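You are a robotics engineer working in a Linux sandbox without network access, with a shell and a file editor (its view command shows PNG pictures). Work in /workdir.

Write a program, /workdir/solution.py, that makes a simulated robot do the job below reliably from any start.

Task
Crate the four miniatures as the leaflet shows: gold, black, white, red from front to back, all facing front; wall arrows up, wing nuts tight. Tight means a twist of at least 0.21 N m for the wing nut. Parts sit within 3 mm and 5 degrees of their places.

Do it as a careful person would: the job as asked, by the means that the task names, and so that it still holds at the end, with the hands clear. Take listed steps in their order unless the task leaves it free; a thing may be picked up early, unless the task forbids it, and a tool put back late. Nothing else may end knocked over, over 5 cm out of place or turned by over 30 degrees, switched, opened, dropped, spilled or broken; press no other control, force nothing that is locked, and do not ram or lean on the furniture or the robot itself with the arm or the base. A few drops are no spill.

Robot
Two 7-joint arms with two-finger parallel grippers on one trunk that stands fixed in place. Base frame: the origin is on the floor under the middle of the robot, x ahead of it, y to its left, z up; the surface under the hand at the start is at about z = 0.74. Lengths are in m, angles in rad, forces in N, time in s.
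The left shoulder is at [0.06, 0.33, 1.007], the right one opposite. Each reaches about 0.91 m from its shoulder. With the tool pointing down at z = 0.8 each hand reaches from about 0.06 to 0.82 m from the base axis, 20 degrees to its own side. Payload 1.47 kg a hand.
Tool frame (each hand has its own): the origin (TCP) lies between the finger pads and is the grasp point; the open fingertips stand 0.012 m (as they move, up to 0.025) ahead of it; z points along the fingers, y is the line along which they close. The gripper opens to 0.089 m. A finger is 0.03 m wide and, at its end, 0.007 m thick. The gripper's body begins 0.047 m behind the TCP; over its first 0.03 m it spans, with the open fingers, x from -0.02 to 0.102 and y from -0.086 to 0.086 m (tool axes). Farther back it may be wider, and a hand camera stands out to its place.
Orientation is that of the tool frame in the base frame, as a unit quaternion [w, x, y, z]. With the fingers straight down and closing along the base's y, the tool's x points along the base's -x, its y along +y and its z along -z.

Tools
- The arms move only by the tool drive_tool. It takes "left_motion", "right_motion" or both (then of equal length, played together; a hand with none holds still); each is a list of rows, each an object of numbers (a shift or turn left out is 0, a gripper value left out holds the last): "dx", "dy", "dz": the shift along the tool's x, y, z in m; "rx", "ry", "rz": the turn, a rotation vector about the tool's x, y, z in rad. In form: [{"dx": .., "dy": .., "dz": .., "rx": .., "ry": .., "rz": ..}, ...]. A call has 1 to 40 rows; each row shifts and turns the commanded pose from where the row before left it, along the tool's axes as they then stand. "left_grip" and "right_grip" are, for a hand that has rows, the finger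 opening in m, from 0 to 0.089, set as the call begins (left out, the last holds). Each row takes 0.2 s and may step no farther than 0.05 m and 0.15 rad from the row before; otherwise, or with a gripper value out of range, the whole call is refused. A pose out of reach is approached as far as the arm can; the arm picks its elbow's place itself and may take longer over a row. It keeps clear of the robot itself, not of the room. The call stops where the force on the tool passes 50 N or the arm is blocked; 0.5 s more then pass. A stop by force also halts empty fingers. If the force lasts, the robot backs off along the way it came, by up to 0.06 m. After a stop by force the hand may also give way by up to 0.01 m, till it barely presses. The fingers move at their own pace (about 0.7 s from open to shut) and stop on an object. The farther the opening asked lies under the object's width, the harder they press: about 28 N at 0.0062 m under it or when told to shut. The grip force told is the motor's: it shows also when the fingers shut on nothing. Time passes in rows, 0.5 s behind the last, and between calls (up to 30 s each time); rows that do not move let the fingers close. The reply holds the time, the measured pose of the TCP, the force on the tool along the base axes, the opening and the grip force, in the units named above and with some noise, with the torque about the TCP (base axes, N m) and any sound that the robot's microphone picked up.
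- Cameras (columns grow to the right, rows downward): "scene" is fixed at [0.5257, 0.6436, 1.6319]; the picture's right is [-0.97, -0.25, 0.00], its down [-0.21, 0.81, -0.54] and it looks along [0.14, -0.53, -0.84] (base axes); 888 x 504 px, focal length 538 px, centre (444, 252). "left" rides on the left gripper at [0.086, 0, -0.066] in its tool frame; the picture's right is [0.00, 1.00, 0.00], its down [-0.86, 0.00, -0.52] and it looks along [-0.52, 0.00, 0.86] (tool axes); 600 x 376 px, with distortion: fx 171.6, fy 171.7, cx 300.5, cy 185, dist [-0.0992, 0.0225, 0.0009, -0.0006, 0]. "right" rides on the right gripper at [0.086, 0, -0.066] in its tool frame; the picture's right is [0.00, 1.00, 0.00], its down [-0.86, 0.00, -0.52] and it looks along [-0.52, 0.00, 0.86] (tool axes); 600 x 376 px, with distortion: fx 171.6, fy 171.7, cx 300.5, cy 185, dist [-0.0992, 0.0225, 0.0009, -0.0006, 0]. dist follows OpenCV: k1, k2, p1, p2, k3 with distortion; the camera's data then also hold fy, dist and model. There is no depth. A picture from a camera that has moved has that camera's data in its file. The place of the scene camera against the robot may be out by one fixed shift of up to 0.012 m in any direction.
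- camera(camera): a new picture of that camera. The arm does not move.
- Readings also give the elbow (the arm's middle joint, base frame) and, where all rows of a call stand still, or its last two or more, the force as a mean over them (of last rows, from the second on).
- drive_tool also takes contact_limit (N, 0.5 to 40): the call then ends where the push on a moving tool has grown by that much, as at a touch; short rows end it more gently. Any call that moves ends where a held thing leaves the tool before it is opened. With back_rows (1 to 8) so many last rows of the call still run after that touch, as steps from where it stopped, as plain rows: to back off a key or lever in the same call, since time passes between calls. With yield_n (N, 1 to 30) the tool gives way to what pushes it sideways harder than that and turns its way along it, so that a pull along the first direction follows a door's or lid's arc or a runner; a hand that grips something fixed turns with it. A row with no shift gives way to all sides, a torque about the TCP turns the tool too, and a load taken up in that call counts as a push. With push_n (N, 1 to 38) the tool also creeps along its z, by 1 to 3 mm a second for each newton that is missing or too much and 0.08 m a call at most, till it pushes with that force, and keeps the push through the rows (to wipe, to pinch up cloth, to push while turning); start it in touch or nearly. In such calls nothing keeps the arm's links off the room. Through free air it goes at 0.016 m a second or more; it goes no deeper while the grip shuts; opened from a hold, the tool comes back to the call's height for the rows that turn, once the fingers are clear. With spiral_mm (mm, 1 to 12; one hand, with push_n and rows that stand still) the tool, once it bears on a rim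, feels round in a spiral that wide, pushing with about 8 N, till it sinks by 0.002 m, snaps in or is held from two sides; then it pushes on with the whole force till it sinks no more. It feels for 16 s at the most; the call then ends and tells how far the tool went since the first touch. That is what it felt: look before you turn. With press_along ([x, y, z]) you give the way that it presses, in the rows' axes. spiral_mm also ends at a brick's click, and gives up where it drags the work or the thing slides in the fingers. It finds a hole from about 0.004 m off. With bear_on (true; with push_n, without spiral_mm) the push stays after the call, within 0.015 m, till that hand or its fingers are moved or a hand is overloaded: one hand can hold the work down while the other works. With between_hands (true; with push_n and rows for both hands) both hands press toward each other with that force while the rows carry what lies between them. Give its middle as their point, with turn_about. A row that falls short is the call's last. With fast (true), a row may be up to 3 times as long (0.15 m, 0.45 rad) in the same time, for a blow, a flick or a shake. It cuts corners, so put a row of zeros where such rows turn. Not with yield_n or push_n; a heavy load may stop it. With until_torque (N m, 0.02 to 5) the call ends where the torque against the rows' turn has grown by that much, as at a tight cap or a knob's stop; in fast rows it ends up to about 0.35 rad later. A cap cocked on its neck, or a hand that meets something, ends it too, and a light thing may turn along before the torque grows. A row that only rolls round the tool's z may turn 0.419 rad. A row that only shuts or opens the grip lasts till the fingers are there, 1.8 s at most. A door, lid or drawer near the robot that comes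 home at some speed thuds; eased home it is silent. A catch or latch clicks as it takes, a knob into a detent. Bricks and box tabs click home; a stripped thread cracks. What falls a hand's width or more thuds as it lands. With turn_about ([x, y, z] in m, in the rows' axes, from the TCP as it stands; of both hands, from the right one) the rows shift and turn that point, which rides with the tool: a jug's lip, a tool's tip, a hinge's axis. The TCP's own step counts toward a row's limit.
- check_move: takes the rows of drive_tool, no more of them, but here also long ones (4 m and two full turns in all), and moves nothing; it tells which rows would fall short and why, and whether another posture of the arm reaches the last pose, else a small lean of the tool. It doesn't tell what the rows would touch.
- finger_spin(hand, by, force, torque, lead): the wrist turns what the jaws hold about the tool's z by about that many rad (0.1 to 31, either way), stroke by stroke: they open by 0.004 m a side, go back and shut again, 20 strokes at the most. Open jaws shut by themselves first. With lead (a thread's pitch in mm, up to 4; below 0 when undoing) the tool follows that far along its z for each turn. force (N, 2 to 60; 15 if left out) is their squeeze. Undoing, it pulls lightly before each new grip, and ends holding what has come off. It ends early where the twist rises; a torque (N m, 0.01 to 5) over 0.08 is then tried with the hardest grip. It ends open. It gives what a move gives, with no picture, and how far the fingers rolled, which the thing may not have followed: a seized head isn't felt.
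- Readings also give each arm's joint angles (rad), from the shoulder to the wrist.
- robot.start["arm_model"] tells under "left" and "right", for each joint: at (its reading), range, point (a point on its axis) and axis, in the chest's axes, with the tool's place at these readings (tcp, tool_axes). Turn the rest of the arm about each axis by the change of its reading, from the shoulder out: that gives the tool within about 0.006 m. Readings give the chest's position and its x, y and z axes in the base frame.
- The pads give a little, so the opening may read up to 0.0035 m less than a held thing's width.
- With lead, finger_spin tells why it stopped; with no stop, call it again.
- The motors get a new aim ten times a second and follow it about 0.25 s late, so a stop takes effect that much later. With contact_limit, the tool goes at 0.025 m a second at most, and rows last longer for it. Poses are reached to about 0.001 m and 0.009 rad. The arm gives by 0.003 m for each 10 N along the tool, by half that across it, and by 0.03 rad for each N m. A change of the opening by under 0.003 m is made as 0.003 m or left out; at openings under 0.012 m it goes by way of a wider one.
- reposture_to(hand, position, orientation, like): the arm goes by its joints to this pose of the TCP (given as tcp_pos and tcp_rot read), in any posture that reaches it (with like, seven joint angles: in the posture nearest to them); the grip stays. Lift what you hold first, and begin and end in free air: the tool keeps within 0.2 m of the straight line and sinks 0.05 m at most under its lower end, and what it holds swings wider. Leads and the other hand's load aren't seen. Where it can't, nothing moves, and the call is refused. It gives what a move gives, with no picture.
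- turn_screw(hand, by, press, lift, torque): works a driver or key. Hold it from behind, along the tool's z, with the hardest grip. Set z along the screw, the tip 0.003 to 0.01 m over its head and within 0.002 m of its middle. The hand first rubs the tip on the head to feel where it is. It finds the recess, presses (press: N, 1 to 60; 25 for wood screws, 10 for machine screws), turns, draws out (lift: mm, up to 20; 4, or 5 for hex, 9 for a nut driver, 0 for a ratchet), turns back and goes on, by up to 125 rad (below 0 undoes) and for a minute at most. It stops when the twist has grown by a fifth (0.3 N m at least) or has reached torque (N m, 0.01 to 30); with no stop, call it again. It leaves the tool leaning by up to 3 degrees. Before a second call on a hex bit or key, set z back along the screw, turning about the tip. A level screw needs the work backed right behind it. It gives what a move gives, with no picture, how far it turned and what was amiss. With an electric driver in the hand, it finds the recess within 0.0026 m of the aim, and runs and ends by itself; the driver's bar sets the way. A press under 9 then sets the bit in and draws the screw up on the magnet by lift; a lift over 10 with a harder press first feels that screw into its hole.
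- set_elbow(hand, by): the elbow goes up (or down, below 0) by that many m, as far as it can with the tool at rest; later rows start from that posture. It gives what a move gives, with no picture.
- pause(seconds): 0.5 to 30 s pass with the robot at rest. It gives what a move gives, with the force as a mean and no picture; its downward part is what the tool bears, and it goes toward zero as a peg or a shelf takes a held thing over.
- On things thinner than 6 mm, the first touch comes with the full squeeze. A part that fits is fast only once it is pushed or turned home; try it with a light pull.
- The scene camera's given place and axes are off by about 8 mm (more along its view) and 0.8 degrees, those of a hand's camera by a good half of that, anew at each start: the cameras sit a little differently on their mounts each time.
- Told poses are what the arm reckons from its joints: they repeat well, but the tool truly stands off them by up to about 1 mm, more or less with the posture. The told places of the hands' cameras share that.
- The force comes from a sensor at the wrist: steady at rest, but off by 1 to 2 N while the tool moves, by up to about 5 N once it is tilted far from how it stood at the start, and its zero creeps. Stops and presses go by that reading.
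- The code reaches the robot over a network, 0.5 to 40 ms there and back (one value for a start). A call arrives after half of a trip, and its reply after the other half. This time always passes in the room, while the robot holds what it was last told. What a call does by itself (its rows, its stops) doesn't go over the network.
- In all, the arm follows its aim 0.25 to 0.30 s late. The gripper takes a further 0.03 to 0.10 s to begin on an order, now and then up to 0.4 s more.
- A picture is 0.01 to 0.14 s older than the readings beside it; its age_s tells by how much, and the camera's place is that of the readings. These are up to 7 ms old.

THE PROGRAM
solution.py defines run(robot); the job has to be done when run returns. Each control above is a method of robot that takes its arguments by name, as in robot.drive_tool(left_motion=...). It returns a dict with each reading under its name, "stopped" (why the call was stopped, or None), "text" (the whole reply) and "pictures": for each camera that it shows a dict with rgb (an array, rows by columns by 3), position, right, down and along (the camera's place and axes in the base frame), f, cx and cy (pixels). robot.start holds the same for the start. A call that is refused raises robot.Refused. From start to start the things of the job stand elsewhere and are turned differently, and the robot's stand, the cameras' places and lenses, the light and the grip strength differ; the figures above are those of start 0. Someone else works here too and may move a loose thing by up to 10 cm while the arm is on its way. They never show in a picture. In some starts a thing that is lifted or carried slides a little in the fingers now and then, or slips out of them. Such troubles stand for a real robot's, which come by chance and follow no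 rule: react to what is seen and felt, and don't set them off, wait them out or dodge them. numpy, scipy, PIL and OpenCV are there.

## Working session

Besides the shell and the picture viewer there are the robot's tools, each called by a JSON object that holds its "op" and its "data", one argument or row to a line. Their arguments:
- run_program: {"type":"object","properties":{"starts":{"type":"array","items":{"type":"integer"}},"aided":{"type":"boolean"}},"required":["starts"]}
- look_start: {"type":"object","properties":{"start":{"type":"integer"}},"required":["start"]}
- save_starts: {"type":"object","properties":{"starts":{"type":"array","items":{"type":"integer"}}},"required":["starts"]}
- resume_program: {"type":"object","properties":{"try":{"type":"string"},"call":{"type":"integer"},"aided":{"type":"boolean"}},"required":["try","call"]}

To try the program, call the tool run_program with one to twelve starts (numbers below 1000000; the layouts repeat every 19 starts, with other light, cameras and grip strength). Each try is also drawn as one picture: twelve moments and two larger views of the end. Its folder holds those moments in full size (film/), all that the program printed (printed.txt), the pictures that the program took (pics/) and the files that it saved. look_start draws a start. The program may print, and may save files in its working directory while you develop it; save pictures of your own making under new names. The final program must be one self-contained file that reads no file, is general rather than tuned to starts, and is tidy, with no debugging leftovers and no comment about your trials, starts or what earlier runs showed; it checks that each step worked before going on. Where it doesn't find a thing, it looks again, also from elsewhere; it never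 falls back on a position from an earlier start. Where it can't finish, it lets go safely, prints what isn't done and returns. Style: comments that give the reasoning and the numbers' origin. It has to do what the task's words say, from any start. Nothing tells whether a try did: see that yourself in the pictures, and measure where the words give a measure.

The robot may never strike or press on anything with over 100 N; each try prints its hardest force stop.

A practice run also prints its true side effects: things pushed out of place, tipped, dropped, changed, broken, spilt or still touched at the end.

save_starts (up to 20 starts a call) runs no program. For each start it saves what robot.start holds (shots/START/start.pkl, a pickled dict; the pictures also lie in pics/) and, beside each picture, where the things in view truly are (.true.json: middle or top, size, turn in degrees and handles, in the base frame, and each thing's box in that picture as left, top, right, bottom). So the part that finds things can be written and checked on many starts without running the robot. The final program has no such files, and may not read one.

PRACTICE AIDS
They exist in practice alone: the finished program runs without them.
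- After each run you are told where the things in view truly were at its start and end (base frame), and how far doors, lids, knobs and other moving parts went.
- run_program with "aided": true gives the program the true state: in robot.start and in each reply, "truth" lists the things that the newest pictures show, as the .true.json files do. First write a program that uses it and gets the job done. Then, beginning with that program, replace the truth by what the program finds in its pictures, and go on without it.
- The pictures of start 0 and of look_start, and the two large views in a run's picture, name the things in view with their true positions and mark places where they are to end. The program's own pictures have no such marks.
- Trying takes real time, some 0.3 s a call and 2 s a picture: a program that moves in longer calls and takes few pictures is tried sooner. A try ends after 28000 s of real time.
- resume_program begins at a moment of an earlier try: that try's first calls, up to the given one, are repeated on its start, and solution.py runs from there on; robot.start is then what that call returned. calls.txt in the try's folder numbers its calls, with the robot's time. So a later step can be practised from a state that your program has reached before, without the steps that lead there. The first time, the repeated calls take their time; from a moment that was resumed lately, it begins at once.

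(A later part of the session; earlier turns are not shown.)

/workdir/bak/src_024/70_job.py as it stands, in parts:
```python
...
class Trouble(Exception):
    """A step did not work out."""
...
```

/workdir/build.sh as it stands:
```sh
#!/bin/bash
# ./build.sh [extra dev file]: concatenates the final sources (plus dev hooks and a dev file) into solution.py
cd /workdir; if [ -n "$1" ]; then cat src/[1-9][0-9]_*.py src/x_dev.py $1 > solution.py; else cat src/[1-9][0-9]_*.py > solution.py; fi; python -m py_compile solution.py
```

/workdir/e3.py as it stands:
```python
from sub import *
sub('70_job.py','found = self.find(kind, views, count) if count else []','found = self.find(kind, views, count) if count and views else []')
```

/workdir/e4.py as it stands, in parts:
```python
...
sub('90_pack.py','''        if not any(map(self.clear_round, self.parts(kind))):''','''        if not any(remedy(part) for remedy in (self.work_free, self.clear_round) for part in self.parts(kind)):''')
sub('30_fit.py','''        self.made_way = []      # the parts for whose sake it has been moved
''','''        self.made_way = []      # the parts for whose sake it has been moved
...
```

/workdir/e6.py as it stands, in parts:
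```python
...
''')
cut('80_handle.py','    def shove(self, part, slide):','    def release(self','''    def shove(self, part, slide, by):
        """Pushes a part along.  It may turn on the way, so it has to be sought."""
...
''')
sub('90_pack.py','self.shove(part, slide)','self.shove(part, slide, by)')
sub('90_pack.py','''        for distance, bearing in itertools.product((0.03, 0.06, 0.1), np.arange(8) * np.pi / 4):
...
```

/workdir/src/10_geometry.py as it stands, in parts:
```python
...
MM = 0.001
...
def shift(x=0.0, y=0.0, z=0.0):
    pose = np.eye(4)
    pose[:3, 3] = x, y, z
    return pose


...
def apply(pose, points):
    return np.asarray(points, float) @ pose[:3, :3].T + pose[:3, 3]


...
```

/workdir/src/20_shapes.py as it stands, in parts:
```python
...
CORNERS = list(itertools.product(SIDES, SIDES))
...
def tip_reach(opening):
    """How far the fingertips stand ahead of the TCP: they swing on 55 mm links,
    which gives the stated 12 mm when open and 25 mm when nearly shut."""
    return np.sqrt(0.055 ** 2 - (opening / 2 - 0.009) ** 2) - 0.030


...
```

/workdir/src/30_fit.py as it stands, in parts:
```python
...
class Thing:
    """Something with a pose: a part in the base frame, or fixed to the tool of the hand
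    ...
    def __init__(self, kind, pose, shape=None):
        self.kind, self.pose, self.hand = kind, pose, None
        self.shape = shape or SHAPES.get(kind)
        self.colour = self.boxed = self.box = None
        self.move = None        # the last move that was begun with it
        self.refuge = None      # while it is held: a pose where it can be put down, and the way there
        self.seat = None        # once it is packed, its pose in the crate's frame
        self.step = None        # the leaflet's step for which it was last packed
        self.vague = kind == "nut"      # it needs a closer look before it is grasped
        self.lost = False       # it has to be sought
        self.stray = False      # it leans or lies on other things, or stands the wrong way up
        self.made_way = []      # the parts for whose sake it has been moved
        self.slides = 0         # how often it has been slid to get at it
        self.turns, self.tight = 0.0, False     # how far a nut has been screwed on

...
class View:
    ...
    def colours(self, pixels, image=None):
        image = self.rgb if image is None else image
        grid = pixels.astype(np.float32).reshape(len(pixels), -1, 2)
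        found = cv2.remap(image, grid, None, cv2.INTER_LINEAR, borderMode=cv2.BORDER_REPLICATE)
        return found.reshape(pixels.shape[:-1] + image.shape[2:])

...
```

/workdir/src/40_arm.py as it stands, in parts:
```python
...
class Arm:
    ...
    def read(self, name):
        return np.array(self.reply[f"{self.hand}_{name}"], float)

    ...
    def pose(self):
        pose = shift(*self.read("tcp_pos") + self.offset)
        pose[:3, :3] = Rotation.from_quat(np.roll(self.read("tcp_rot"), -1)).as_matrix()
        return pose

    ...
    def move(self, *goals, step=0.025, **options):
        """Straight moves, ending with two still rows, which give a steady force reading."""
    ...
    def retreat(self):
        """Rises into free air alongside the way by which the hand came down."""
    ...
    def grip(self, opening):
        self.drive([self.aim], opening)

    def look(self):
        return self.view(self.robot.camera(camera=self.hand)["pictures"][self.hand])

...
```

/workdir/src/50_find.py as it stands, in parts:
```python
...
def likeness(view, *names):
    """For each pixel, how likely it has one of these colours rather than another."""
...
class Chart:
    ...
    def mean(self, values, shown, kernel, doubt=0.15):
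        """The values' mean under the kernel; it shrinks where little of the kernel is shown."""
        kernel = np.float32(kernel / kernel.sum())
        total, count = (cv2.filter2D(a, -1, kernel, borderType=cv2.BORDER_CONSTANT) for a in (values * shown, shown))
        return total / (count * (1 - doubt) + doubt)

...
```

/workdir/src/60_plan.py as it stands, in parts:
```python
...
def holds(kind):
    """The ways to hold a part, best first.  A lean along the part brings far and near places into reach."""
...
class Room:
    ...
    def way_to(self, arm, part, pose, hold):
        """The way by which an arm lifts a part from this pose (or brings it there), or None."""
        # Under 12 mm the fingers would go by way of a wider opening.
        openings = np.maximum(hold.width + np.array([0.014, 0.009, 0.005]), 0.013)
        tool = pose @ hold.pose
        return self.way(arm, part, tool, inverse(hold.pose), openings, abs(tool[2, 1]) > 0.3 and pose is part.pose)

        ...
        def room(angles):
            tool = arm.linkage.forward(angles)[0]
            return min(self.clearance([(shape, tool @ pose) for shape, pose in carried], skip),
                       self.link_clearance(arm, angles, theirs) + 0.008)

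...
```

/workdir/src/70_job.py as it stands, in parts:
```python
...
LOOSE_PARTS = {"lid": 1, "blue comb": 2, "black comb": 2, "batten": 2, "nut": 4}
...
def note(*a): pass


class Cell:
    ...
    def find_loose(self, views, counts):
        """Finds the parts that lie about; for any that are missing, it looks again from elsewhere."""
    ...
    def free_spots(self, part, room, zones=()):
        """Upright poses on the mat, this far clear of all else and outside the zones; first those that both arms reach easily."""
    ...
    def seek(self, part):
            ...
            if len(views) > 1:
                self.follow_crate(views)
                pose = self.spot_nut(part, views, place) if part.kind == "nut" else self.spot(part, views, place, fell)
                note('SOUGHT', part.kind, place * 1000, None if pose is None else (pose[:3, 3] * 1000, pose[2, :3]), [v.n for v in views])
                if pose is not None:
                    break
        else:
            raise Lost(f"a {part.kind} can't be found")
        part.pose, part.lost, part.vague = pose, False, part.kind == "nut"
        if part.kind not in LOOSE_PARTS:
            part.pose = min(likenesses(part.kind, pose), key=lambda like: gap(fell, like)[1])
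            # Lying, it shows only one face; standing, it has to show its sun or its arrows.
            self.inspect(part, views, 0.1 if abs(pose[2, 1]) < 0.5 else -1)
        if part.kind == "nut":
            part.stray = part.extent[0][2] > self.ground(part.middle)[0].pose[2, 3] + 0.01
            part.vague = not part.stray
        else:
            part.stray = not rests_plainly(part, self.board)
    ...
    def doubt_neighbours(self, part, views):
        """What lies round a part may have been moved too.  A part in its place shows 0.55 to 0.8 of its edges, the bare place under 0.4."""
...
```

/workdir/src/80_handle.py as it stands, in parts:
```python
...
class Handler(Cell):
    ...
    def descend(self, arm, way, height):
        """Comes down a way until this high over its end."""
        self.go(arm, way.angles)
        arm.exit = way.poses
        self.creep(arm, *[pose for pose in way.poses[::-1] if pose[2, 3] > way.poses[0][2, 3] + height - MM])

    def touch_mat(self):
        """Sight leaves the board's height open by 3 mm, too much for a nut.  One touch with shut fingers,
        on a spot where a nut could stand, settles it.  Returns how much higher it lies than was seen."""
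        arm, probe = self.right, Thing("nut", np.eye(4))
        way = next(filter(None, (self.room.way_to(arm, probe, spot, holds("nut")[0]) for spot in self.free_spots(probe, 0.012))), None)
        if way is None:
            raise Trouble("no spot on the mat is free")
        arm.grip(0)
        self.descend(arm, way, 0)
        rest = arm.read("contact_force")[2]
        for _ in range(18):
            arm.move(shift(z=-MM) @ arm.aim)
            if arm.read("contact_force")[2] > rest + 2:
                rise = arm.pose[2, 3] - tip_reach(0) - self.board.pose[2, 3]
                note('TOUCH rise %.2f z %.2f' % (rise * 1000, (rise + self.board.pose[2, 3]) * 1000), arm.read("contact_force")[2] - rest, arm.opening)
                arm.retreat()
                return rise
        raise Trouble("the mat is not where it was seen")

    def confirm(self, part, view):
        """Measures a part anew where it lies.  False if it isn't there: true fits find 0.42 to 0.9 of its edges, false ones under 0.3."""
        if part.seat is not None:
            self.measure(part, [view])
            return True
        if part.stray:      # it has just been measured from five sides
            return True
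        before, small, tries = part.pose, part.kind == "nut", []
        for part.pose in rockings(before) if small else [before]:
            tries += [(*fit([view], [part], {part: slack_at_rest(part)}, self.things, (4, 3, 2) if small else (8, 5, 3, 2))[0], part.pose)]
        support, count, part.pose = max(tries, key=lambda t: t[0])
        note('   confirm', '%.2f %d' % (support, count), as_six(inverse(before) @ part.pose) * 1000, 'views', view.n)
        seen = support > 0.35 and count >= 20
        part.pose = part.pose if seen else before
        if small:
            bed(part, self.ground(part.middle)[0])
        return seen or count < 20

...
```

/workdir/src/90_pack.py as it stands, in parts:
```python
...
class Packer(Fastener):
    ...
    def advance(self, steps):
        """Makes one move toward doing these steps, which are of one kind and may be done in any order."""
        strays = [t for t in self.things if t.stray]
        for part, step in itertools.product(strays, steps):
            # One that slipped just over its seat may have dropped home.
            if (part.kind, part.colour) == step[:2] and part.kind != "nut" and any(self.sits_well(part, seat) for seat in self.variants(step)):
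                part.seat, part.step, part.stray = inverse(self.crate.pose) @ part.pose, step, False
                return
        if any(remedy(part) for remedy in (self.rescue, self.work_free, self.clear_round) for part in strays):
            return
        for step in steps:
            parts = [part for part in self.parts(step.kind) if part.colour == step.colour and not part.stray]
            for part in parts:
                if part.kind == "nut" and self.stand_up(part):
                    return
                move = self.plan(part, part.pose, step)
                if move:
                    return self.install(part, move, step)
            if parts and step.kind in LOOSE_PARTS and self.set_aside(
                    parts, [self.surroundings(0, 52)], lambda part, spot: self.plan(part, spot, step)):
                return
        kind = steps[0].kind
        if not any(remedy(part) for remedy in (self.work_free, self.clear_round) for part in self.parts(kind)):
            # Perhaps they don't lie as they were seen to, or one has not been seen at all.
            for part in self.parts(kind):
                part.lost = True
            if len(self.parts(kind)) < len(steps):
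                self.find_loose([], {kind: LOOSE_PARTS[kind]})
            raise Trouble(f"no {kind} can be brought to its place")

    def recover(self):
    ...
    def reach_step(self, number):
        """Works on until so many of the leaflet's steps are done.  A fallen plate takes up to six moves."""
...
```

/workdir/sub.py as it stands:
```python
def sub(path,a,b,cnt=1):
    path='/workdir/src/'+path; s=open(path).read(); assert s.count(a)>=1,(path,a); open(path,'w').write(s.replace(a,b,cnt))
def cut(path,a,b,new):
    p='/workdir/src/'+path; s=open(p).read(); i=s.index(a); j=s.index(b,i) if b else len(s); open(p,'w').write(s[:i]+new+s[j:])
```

View /workdir/v/b.png

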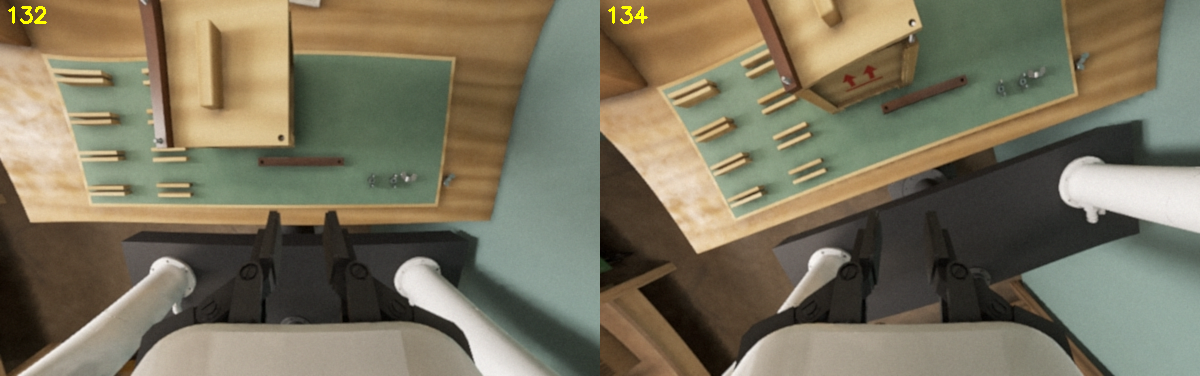

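View /workdir/v/a.png

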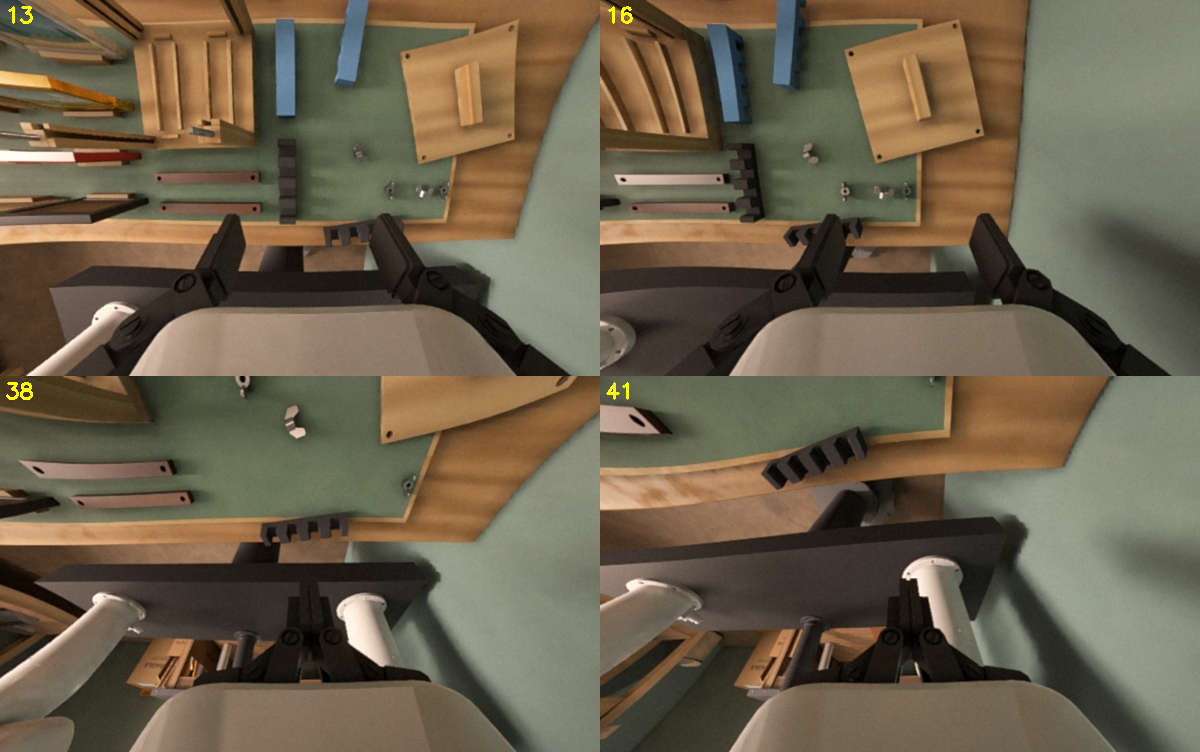

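```bash
cd /workdir && python - <<'E'
from sub import *
cut('80_handle.py','    def touch_mat(self):','    def confirm(self','''    def probe(self, arm, way):
        """Feels down with shut fingers at the end of a way.  Returns the height at which the tips touch, or None."""
        try:
            self.descend(arm, way, 0)
        except Trouble:
            return None
        rest = arm.read("contact_force")[2]
        for _ in range(18):
            arm.move(shift(z=-MM) @ arm.aim)
            if arm.read("contact_force")[2] > rest + 2:
                return arm.pose[2, 3] - tip_reach(0)
        return None

    def touch_mat(self):
        """Sight leaves the board's height open by 4 mm, too much for a nut.  A touch on a free spot settles it, if a picture
        then shows that nothing has been put there; or else the lowest of four.  Returns how much higher it lies than was seen."""
        arm, nut, heights, view = self.right, Thing("nut", np.eye(4)), [], None

        def bare(spot):
            pixels = view.pixels(apply(spot, [(12 * x * MM, 12 * y * MM, 0) for x, y in CORNERS]))
            return view.colours(pixels, likeness(view, "mat")).mean() > 0.5

        arm.grip(0)
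        for spot in self.free_spots(nut, 0.012):
            way = (view is None or bare(spot)) and self.room.way_to(arm, nut, spot, holds("nut")[0])
            if way:
                heights.append(self.probe(arm, way))
                arm.retreat()
                view, nut.pose = arm.look(), spot
                note('TOUCH', heights[-1] and (heights[-1] * 1000, (heights[-1] - self.board.pose[2, 3]) * 1000), spot[:2, 3] * 1000, bare(spot), view.n)
                if heights[-1] and bare(spot) or len(heights) == 4:
                    break
                self.doubt_neighbours(nut, [view])
        if not any(heights):
            raise Trouble("the mat is not where it was seen")
        return min(filter(None, heights)) - self.board.pose[2, 3]

''')
sub('30_fit.py','''        self.stray = False ''','''        self.sought = False     # it has been measured from five sides
        self.stray = False ''')
sub('70_job.py','''        part.pose, part.lost, part.vague = pose, False, part.kind == "nut"
''','''        part.pose, part.lost, part.sought, part.vague = pose, False, True, part.kind == "nut"
''')
sub('90_pack.py','''        kind = steps[0].kind
        if not any(remedy(part) for remedy in (self.work_free, self.clear_round) for part in self.parts(kind)):
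            # Perhaps they don't lie as they were seen to, or one has not been seen at all.
            for part in self.parts(kind):
                part.lost = True
            if len(self.parts(kind)) < len(steps):
                self.find_loose([], {kind: LOOSE_PARTS[kind]})
            raise Trouble(f"no {kind} can be brought to its place")
''','''        # Perhaps they don't lie as they were seen to: that is made sure of before anything is moved for their sake, and after.
        kind = steps[0].kind
        parts = [part for part in self.parts(kind) if part.colour == steps[0].colour or kind != "miniature"]
        if not (all(part.sought for part in parts) and any(remedy(part) for remedy in (self.work_free, self.clear_round) for part in parts)):
            for part in parts:
                part.lost = True
            if len(parts) < len(steps):
                self.find_loose([], {kind: LOOSE_PARTS[kind]})
            raise Trouble(f"no {kind} can be brought to its place")
''')
E
cat src/65_leaflet.py; sed -n 175,361p src/50_find.py
```

```text
# ------------------------------------------------------------------ the leaflet

def seat_at(x, y, z, yaw=0):
    return flat(x * MM, y * MM, z * MM, yaw * DEG)


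NUT_SEAT = POST_TOP + LID_THICK + BATTEN_THICK
Step = collections.namedtuple("Step", "kind colour seat")
# The leaflet's steps; the front is the robot's side.  The nuts go on crosswise.
LEAFLET = ([Step("black comb", None, seat_at(0, CHANNEL * side, FLOOR)) for side in (1, -1)]
           + [Step("miniature", colour, seat_at(x, 0, FLOOR + COMB_BACK, -90))
              for colour, x in zip(("red", "white", "black", "gold"), SLOTS[::-1])]
           + [Step("blue comb", None, seat_at(0, CHANNEL * side, FLOOR + 2 * COMB_BACK + FRAME_HEIGHT - 24))
              for side in (1, -1)]
           + [Step("wall", None, seat_at(GROOVE * x, GROOVE * y, FLOOR, 90 * x))
              for x, y in ((-1, 0), (1, 0), (0, -1), (0, 1))]
           + [Step("lid", None, seat_at(0, 0, POST_TOP))]
           + [Step("batten", None, seat_at(0, STUD * side, POST_TOP + LID_THICK)) for side in (1, -1)]
           + [Step("nut", None, seat_at(STUD * x, STUD * y, NUT_SEAT)) for x, y in ((-1, -1), (1, 1), (-1, 1), (1, -1))])
# How far over their seats (mm) two kinds of part are let go.  A wall slides home in its grooves;
# any lower, the opening finger would shove the miniatures.  A nut slips down to where its thread takes.
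LET_GO = collections.defaultdict(float, wall=9.0, nut=6.0)
# How far over its seat each kind of part first meets what guides it, in mm.
ENTRY = {"black comb": 5, "miniature": 16, "blue comb": 14, "wall": POST_TOP - FLOOR,
         "lid": STUD_TOP - POST_TOP, "batten": STUD_TOP - POST_TOP - LID_THICK,
         "nut": STUD_TOP - NUT_SEAT}
def slack_at_rest(thing, askew=False):
    """How far a fit may move a part that lies about.  On the board it lies level;
    over the board's edge it may be askew: rolled, or lying lower."""
    if thing.kind not in RESTS:     # in a rack it is held across, leans a little, and can slide along
        return np.array((0.01, 0.001, 0.0007, 0.01, 0.003, 0.005))
    sunk, rolled = (0.004, 0.1) if askew else (0.0007, 0.005)
    upright = np.abs(thing.pose[2, :3]) > 0.7
    return np.r_[np.where(upright, sunk, 0.004), np.where(upright, 0.05, [rolled, rolled / 3, rolled / 3])]


def bed(thing, board):
    """A fit leaves a part up to 1 mm in or over the board; this lays it level on it.
    A nut's body lies on the board or on the bench; if it has rocked onto a wing, level jaws still take it."""
    if thing.kind == "nut":
        pose = inverse(board.pose) @ thing.pose
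        (x, y, _), body = apply(pose, [(0, 0, 9 * MM), (0, 0, NUT_BODY / 2 * MM)])
        ground = -BOARD_THICK * MM * ((np.abs(body[:2]) / MM - MAT).max() > BOARD_RIM)
        roll = nut_roll(pose)
        rest = turn(z=np.arctan2(pose[0, 2], -pose[1, 2]) if roll else yaw_of(pose)) @ resting("nut", roll)[0]
        thing.pose = board.pose @ shift(*(x, y) - apply(rest, (0, 0, 9 * MM))[:2], ground) @ rest
    elif not overhangs(thing, board):
        up = thing.pose[:3, :3].T @ board.pose[:3, 2]
        pose = thing.pose @ about_middle(thing, turn(*np.cross(np.round(up), up)))
        thing.pose = shift(z=-apply(inverse(board.pose) @ pose, thing.shape.corners)[:, 2].min()) @ pose


def settle(kind, place, views, board, things):
    """Tries each way in which a part may lie at this place.  Returns the best as (score, thing)."""
    tries, odds = [], []
    for roll, spin in itertools.product(RESTS[kind], (0, 90) if kind in ("lid", "crate") else (0,)):
        thing = Thing(kind, place @ turn(z=spin * DEG) @ resting(kind, roll)[0])
        tries.append(thing)
        if overhangs(thing, board) and kind not in ("lid", "crate"):
            # With one side on the bench, 9 mm lower, it is rolled by about 20 degrees.
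            tries += [Thing(kind, place @ shift(z=-6 * MM) @ resting(kind, roll + 18 * side)[0]) for side in SIDES]
        odds += [0.85 if roll else 1.0] * (len(tries) - len(odds))      # in doubt, it is right side up
    scores = [fit(views, [t], {t: slack_at_rest(t, overhangs(t, board))}, things, (7, 4, 2))[0][0] ** 2
              * max(agreement(t, views, things), 0) ** 0.5 * odd for t, odd in zip(tries, odds)]
    return max(scores), tries[np.argmax(scores)]


def search(kind, chart, board, things, allowed, count):
    """The likeliest parts of a kind in a chart, best first.  The colour gives places;
    the model's edges then tell the exact pose, and which side is up."""
    height = {"lid": LID_THICK, "crate": FLOOR}.get(kind, SHAPES[kind].bounds[1, 2] / MM * 0.7) * MM
    inner, shown = chart.draw(lambda view: [likeness(view, *PAINT[kind])], height)
    places = chart.rectangles(inner, 1 - inner, shown, resting(kind, 0)[1][:2], np.arange(0, 180, 5) * DEG,
                              allowed, count + 1)
    found = []
    for score, place in places:
        if score > 0.15 and len(found) < count:
            # True parts score 0.25 to 0.8, patches of like colour under 0.2.
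            score, thing = settle(kind, place, nearest_views(chart.views, place[:3, 3], 4), board, things)
            found += [thing] * int(score > 0.21)
    return found


def settle_nut(place, views, board, things):
    """The nut near a place, as (score, thing).  It is bright metal that mirrors the mat, so it is told
    by being unlike its surroundings: each way it may lie is drawn as each camera would see it on the
    ground, and the best matches are fitted by their edges."""
    x, y, _ = apply(inverse(board.pose), place[:3, 3])
    outside = max(abs(x) / MM - MAT[0], abs(y) / MM - MAT[1]) - BOARD_RIM
    ground = board.pose @ shift(x, y, -np.clip(outside / 2, 0, BOARD_THICK) * MM)
    maps = []
    for view in views:
        odd, shown = Chart(ground, (-0.05, 0.0505), (-0.05, 0.0505), MM, [view], things).oddness(0)
        maps.append((odd - 0.45) * shown)

    def match(pose):
        """The score for each shift by up to 12 mm."""
        total = 0
        for view, odd in zip(views, maps):
            eye, mask = apply(inverse(ground), view.camera[:3, 3]), np.zeros((77, 77), np.uint8)
            for solid in SHAPES["nut"].solids:
                rays = apply(pose, solid.corners) - eye
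                cells = (eye - rays * eye[2] / rays[:, 2:])[:, 1::-1] / MM + 38
                cv2.fillConvexPoly(mask, cv2.convexHull(np.int32(cells * 16)), 1, shift=4)
            total = total + cv2.matchTemplate(odd, np.float32(mask), cv2.TM_CCORR)
        return total / len(views)

    tries = []
    for roll in RESTS["nut"]:
        poses = [turn(z=yaw * DEG) @ resting("nut", roll)[0] for yaw in range(0, 360 if roll else 180, 15)]
        scores, guesses = np.array([match(pose) for pose in poses]), {}
        # Its shadow may draw the best match aside, so those close to the given place are tried as well.
        for reach in (12, 3):
            window = scores[:, 12 - reach:13 + reach, 12 - reach:13 + reach]
            for k in np.argsort(-window.max((1, 2)))[:2]:
                x, y = np.subtract(np.unravel_index(window[k].argmax(), window[k].shape), reach)
                guesses[k, x, y] = shift(x * MM, y * MM) @ poses[k]
        for pose in itertools.chain(*map(rockings, guesses.values())):
            nut = Thing("nut", ground @ pose)
            slack = slack_at_rest(nut, overhangs(nut, board)) * [0.5, 0.5, 0.5, 3, 3, 3]
            if roll % 180:      # its pitch is held, as only that tells the two lying rests apart
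                slack[3:] = 0.02, 0.15, 0.1
            (support, count), = fit(views, [nut], {nut: slack}, things, (3, 2, 2))
            # A nut shows about 150 edge points to each camera, and covers about 100 mm2 of odd colour.
            cover = match(inverse(ground) @ nut.pose)[12, 12]
            tries.append(((support * min(count / 150, 1)) ** 2 * max(cover / 100, 0) ** 0.25, nut))
    return max(tries, key=lambda t: t[0])


def search_nuts(chart, board, things, allowed, count):
    odd, shown = chart.oddness(4 * MM)
    cells = apply(chart.frame @ shift(z=6 * MM), chart.grid).reshape(-1, 3)
    bare = np.all([t.shape.clearance(apply(inverse(t.pose), cells), 0.01) > 5 * MM for t in things], axis=0).reshape(odd.shape)
    found = []
    for score, place in chart.rectangles(odd, 1 - odd, shown * bare, (0.02, 0.02), np.zeros(1), allowed & bare, count + 5):
        views = nearest_views(chart.views, place[:3, 3])
        if score > 0.25 and views and all(gap(place, nut.pose)[0] > 0.018 for _, nut in found):
            found.append(settle_nut(place, views, board, things + [nut for score, nut in found if score > 0.2]))
    return sorted(found, key=lambda f: -f[0])


def bench_edges(views, board):
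    """Where the bench ends in front of the board and on its right, there at the room's wall (board's frame)."""
    chart = Chart(board.pose, (-0.4, 0.15), (-0.9, 0.4), 4 * MM, views)
    wood, shown = chart.draw(lambda view: [likeness(view, "bench", "wood")], -BOARD_THICK * MM)
    edges = []
    for axis, (places, across) in enumerate(((chart.xs, chart.ys), (chart.ys, chart.xs))):
        beside = np.abs(across) < MAT[1 - axis] * MM
        seen, wooden = (a.compress(beside, 1 - axis).sum(1 - axis) for a in (shown, wood * shown))
        ended = (wooden < 0.25 * seen) & (places < -(MAT[axis] + BOARD_RIM + 20) * MM)
        edges.append(places[ended].max(initial=places[0]))
    return edges


def face_features(thing, view, things, spots, normal):
    """The colour features at spots (mm) on a part's face; NaN where the picture doesn't show them."""
    pose = view.to_camera(thing)
    points = apply(pose, np.reshape(spots, (-1, 3)) * MM)
    pixels = view.project(points)
    # At a glancing angle the face would be only a few pixels deep.
    facing = -points @ pose[:3, :3] @ normal / (points ** 2).sum(1) > 1.2
    shown = facing & view.inside(pixels) & ~view.hidden(points, [t for t in things if t is not thing])
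    return np.where(shown[:, None], view.colours(pixels, features(view).transpose(1, 2, 0)), np.nan)


def face_colour(thing, views, things, xs, ys, zs, normal):
    """The median colour features of a patch (mm) on a part's face, or None if no picture shows it."""
    spots = list(itertools.product(xs, ys, zs))
    seen = np.vstack([face_features(thing, view, things, spots, normal) for view in views] + [np.zeros((0, 3))])
    return np.nanmedian(seen, axis=0) if np.isfinite(seen[:, 0]).sum() >= len(spots) / 2 else None


def name_frames(frames, views, things):
    """Gives the miniatures their colours by rank, as the black one's sheen makes it look grey:
    gold has the least blue, red the most red, and black is the darker of the rest."""
    seen = {frame: face_colour(frame, nearest_views(views, frame.middle, 4), things,
                               range(-55, 56, 10), (-2, 0, 2), (FRAME_HEIGHT,), (0, 0, 1)) for frame in frames}
    if any(colour is None for colour in seen.values()):
        return False
    for name, feature, pick in (("gold", 2, min), ("red", 1, max), ("black", 0, min), ("white", 0, max)):
        frame = pick(seen, key=lambda frame: seen[frame][feature])
        frame.colour = name
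        del seen[frame]
    return True


def frame_evidence(frame, views, things):
    """How well the pictures bear out that a miniature is this way round.  Each landscape has a sun 63 mm up, which
    outshines the sky round it by 0.12 to 0.6.  The back is plain, where sky and hills differ in hue by over 0.15."""
    halo = [(0, 0, 0)] + [(10 * np.cos(a), 0, 10 * np.sin(a)) for a in np.arange(8) * np.pi / 4]
    spots, sun = np.array(list(itertools.product(range(-40, 41, 2), (-2,), (61, 63, 65))))[:, None] + halo, 0.0
    for view in views:
        light = (face_features(frame, view, things, spots, (0, -1, 0)) @ (1, 1 / 3, 1 / 3)).reshape(len(spots), -1)
        sun = np.nanmax(np.r_[sun, light[:, 0] - light[:, 1:].max(1)])
    plain = []
    for y in (-2, 6.6):
        low, high = (face_colour(frame, views, things, range(-40, 41, 10), (y,), zs, (0, np.sign(y), 0))
                     for zs in ((26, 30, 34), (56, 60, 64)))
        plain.append(0 if low is None or high is None else np.clip(0.12 - np.linalg.norm((low - high)[1:]), -0.05, 0.05))
    return plain[1] - plain[0] + sun * (sun > 0.1 and plain[0] < 0.03)


def wall_evidence(wall, views, things):
    """How well the pictures bear out that a wall is this way up.  On both faces the arrows stand on a red bar
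    35 mm over the lower edge; the same spot under the upper edge is bare, and less red by about 0.3."""
    patches = [[face_colour(wall, views, things, (-4, 0, 4), (2.5 * side,), zs, (0, side, 0))
                for zs in ((34, 35, 36), (76, 77, 78))] for side in SIDES]
    return sum(low[1] - high[1] for low, high in patches if low is not None and high is not None)


def rack_places(kind, board):
    y = FRAME_RACK_Y if kind == "miniature" else WALL_RACK_Y
    return [board.pose @ flat(x * MM, y * MM, 0, -np.pi / 2) for x in RACK_X]
```

```bash
cd /workdir && python - <<'E'
from sub import *
sub('90_pack.py','''        parts = [part for part in self.parts(kind) if part.colour == steps[0].colour or kind != "miniature"]
''','''        parts = self.parts(kind)
''')
E
cat > src/x28.py <<'E'

def _fill(self,home):
    self.reach_step(1)
Packer.fill=_fill
E
./build.sh src/x28.py
```

```text
(no output)
```

{"op": "run_program", "data": {
  "starts": [136,141,139],
  "aided": true
}}

```text
start 136: the program ran to its end; ended at 187 s after 85 calls; force stops 0; side effects: none; picture: runs/045_start136/film.png
truly, at the start (base frame, m): gold framed miniature middle [0.467, 0.17, 0.794], turned -90.0 degrees; crate wall middle [0.547, 0.335, 0.805], turned -90.0 degrees; black framed miniature middle [0.307, 0.17, 0.794], turned -90.0 degrees; crate wall middle [0.467, 0.335, 0.805], turned -90.0 degrees; white framed miniature middle [0.547, 0.17, 0.794], turned -90.0 degrees; crate wall middle [0.387, 0.335, 0.805], turned -90.0 degrees; red framed miniature middle [0.387, 0.17, 0.794], turned -90.0 degrees; crate wall middle [0.307, 0.335, 0.805], turned -90.0 degrees; black foam comb middle [0.342, -0.15, 0.762], turned -90.0 degrees; blue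 foam comb middle [0.507, -0.15, 0.761], turned -90.0 degrees; lid batten middle [0.349, -0.015, 0.755], turned 0.0 degrees; black foam comb middle [0.265, -0.362, 0.762], turned -166.0 degrees; blue foam comb middle [0.507, -0.208, 0.761], turned -90.0 degrees; lid batten middle [0.297, -0.015, 0.755], turned 0.0 degrees; crate lid middle [0.487, -0.345, 0.763], turned -90.0 degrees; wing nut middle [0.431, -0.471, 0.747], turned -83.0 degrees
truly, at the end (base frame, m): gold framed miniature middle [0.467, 0.17, 0.794], turned -90.0 degrees; crate wall middle [0.547, 0.335, 0.805], turned -90.0 degrees; black framed miniature middle [0.307, 0.17, 0.794], turned -90.0 degrees; crate wall middle [0.467, 0.335, 0.805], turned -90.0 degrees; white framed miniature middle [0.547, 0.17, 0.794], turned -90.0 degrees; crate wall middle [0.387, 0.335, 0.805], turned -90.0 degrees; red framed miniature middle [0.387, 0.17, 0.794], turned -90.0 degrees; crate wall middle [0.307, 0.335, 0.805], turned -90.0 degrees; black foam comb middle [0.486, 0.025, 0.784], turned -90.0 degrees; blue foam comb middle [0.507, -0.15, 0.761], turned -90.0 degrees; lid batten middle [0.349, -0.015, 0.755], turned 0.0 degrees; black foam comb middle [0.265, -0.362, 0.762], turned -166.0 degrees; blue foam comb middle [0.507, -0.208, 0.761], turned -90.0 degrees; lid batten middle [0.297, -0.015, 0.755], turned 0.0 degrees; crate lid middle [0.487, -0.345, 0.763], turned -90.0 degrees; wing nut middle [0.431, -0.471, 0.747], turned -83.0 degrees
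The crate is packed and shut.

start 141: the program ran to its end; ended at 204 s after 98 calls; force stops 0; side effects: none; picture: runs/045_start141/film.png
truly, at the start (base frame, m): gold framed miniature middle [0.467, 0.22, 0.794], turned -90.0 degrees; crate wall middle [0.547, 0.385, 0.805], turned -90.0 degrees; black framed miniature middle [0.307, 0.22, 0.794], turned -90.0 degrees; crate wall middle [0.467, 0.385, 0.805], turned -90.0 degrees; white framed miniature middle [0.547, 0.22, 0.794], turned -90.0 degrees; crate wall middle [0.387, 0.385, 0.805], turned -90.0 degrees; red framed miniature middle [0.387, 0.22, 0.794], turned -90.0 degrees; crate wall middle [0.307, 0.385, 0.805], turned -90.0 degrees; black foam comb middle [0.342, -0.1, 0.762], turned -90.0 degrees; blue foam comb middle [0.507, -0.1, 0.761], turned -90.0 degrees; lid batten middle [0.349, 0.035, 0.755], turned 0.0 degrees; black foam comb middle [0.342, -0.158, 0.762], turned -90.0 degrees; blue foam comb middle [0.5, -0.177, 0.761], turned 94.0 degrees; lid batten middle [0.275, 0.224, 0.755], turned -179.0 degrees; crate lid middle [0.492, -0.326, 0.763], turned -102.0 degrees; wing nut middle [0.331, -0.426, 0.747], turned 81.0 degrees
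truly, at the end (base frame, m): gold framed miniature middle [0.467, 0.22, 0.794], turned -90.0 degrees; crate wall middle [0.547, 0.385, 0.805], turned -90.0 degrees; black framed miniature middle [0.307, 0.22, 0.794], turned -90.0 degrees; crate wall middle [0.467, 0.385, 0.805], turned -90.0 degrees; white framed miniature middle [0.547, 0.22, 0.794], turned -90.0 degrees; crate wall middle [0.387, 0.385, 0.805], turned -90.0 degrees; red framed miniature middle [0.387, 0.22, 0.794], turned -90.0 degrees; crate wall middle [0.307, 0.385, 0.805], turned -90.0 degrees; black foam comb middle [0.485, 0.076, 0.784], turned -90.0 degrees; blue foam comb middle [0.507, -0.1, 0.761], turned -90.0 degrees; lid batten middle [0.349, 0.035, 0.755], turned 0.0 degrees; black foam comb middle [0.342, -0.158, 0.762], turned -90.0 degrees; blue foam comb middle [0.5, -0.177, 0.761], turned 94.0 degrees; lid batten middle [0.275, 0.224, 0.755], turned -179.0 degrees; crate lid middle [0.492, -0.326, 0.763], turned -102.0 degrees; wing nut middle [0.331, -0.426, 0.747], turned 81.0 degrees
The crate is packed and shut.

start 139: the program ran to its end; ended at 190 s after 88 calls; force stops 0; side effects: none; picture: runs/045_start139/film.png
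truly, at the start (base frame, m): gold framed miniature middle [0.517, 0.27, 0.794], turned -90.0 degrees; crate wall middle [0.597, 0.435, 0.805], turned -90.0 degrees; black framed miniature middle [0.357, 0.27, 0.794], turned -90.0 degrees; crate wall middle [0.517, 0.435, 0.805], turned -90.0 degrees; white framed miniature middle [0.597, 0.27, 0.794], turned -90.0 degrees; crate wall middle [0.437, 0.435, 0.805], turned -90.0 degrees; red framed miniature middle [0.437, 0.27, 0.794], turned -90.0 degrees; crate wall middle [0.357, 0.435, 0.805], turned -90.0 degrees; black foam comb middle [0.392, -0.05, 0.762], turned -90.0 degrees; blue foam comb middle [0.557, -0.05, 0.761], turned -90.0 degrees; lid batten middle [0.399, 0.085, 0.755], turned 0.0 degrees; black foam comb middle [0.305, -0.177, 0.76], turned 12.0 degrees; blue foam comb middle [0.606, -0.146, 0.761], turned 81.0 degrees; lid batten middle [0.347, 0.085, 0.755], turned 0.0 degrees; crate lid middle [0.53, -0.335, 0.763], turned 105.0 degrees; wing nut middle [0.374, -0.283, 0.756], turned 78.0 degrees
truly, at the end (base frame, m): gold framed miniature middle [0.517, 0.27, 0.794], turned -90.0 degrees; crate wall middle [0.597, 0.435, 0.805], turned -90.0 degrees; black framed miniature middle [0.357, 0.27, 0.794], turned -90.0 degrees; crate wall middle [0.517, 0.435, 0.805], turned -90.0 degrees; white framed miniature middle [0.597, 0.27, 0.794], turned -90.0 degrees; crate wall middle [0.437, 0.435, 0.805], turned -90.0 degrees; red framed miniature middle [0.437, 0.27, 0.794], turned -90.0 degrees; crate wall middle [0.357, 0.435, 0.805], turned -90.0 degrees; black foam comb middle [0.536, 0.125, 0.784], turned -90.0 degrees; blue foam comb middle [0.557, -0.05, 0.761], turned -90.0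 degrees; lid batten middle [0.399, 0.085, 0.755], turned 0.0 degrees; black foam comb middle [0.305, -0.177, 0.76], turned 11.0 degrees; blue foam comb middle [0.606, -0.146, 0.761], turned 81.0 degrees; lid batten middle [0.347, 0.085, 0.755], turned 0.0 degrees; crate lid middle [0.53, -0.335, 0.763], turned 105.0 degrees; wing nut middle [0.375, -0.281, 0.755], turned 78.0 degrees
The crate is packed and shut.
```

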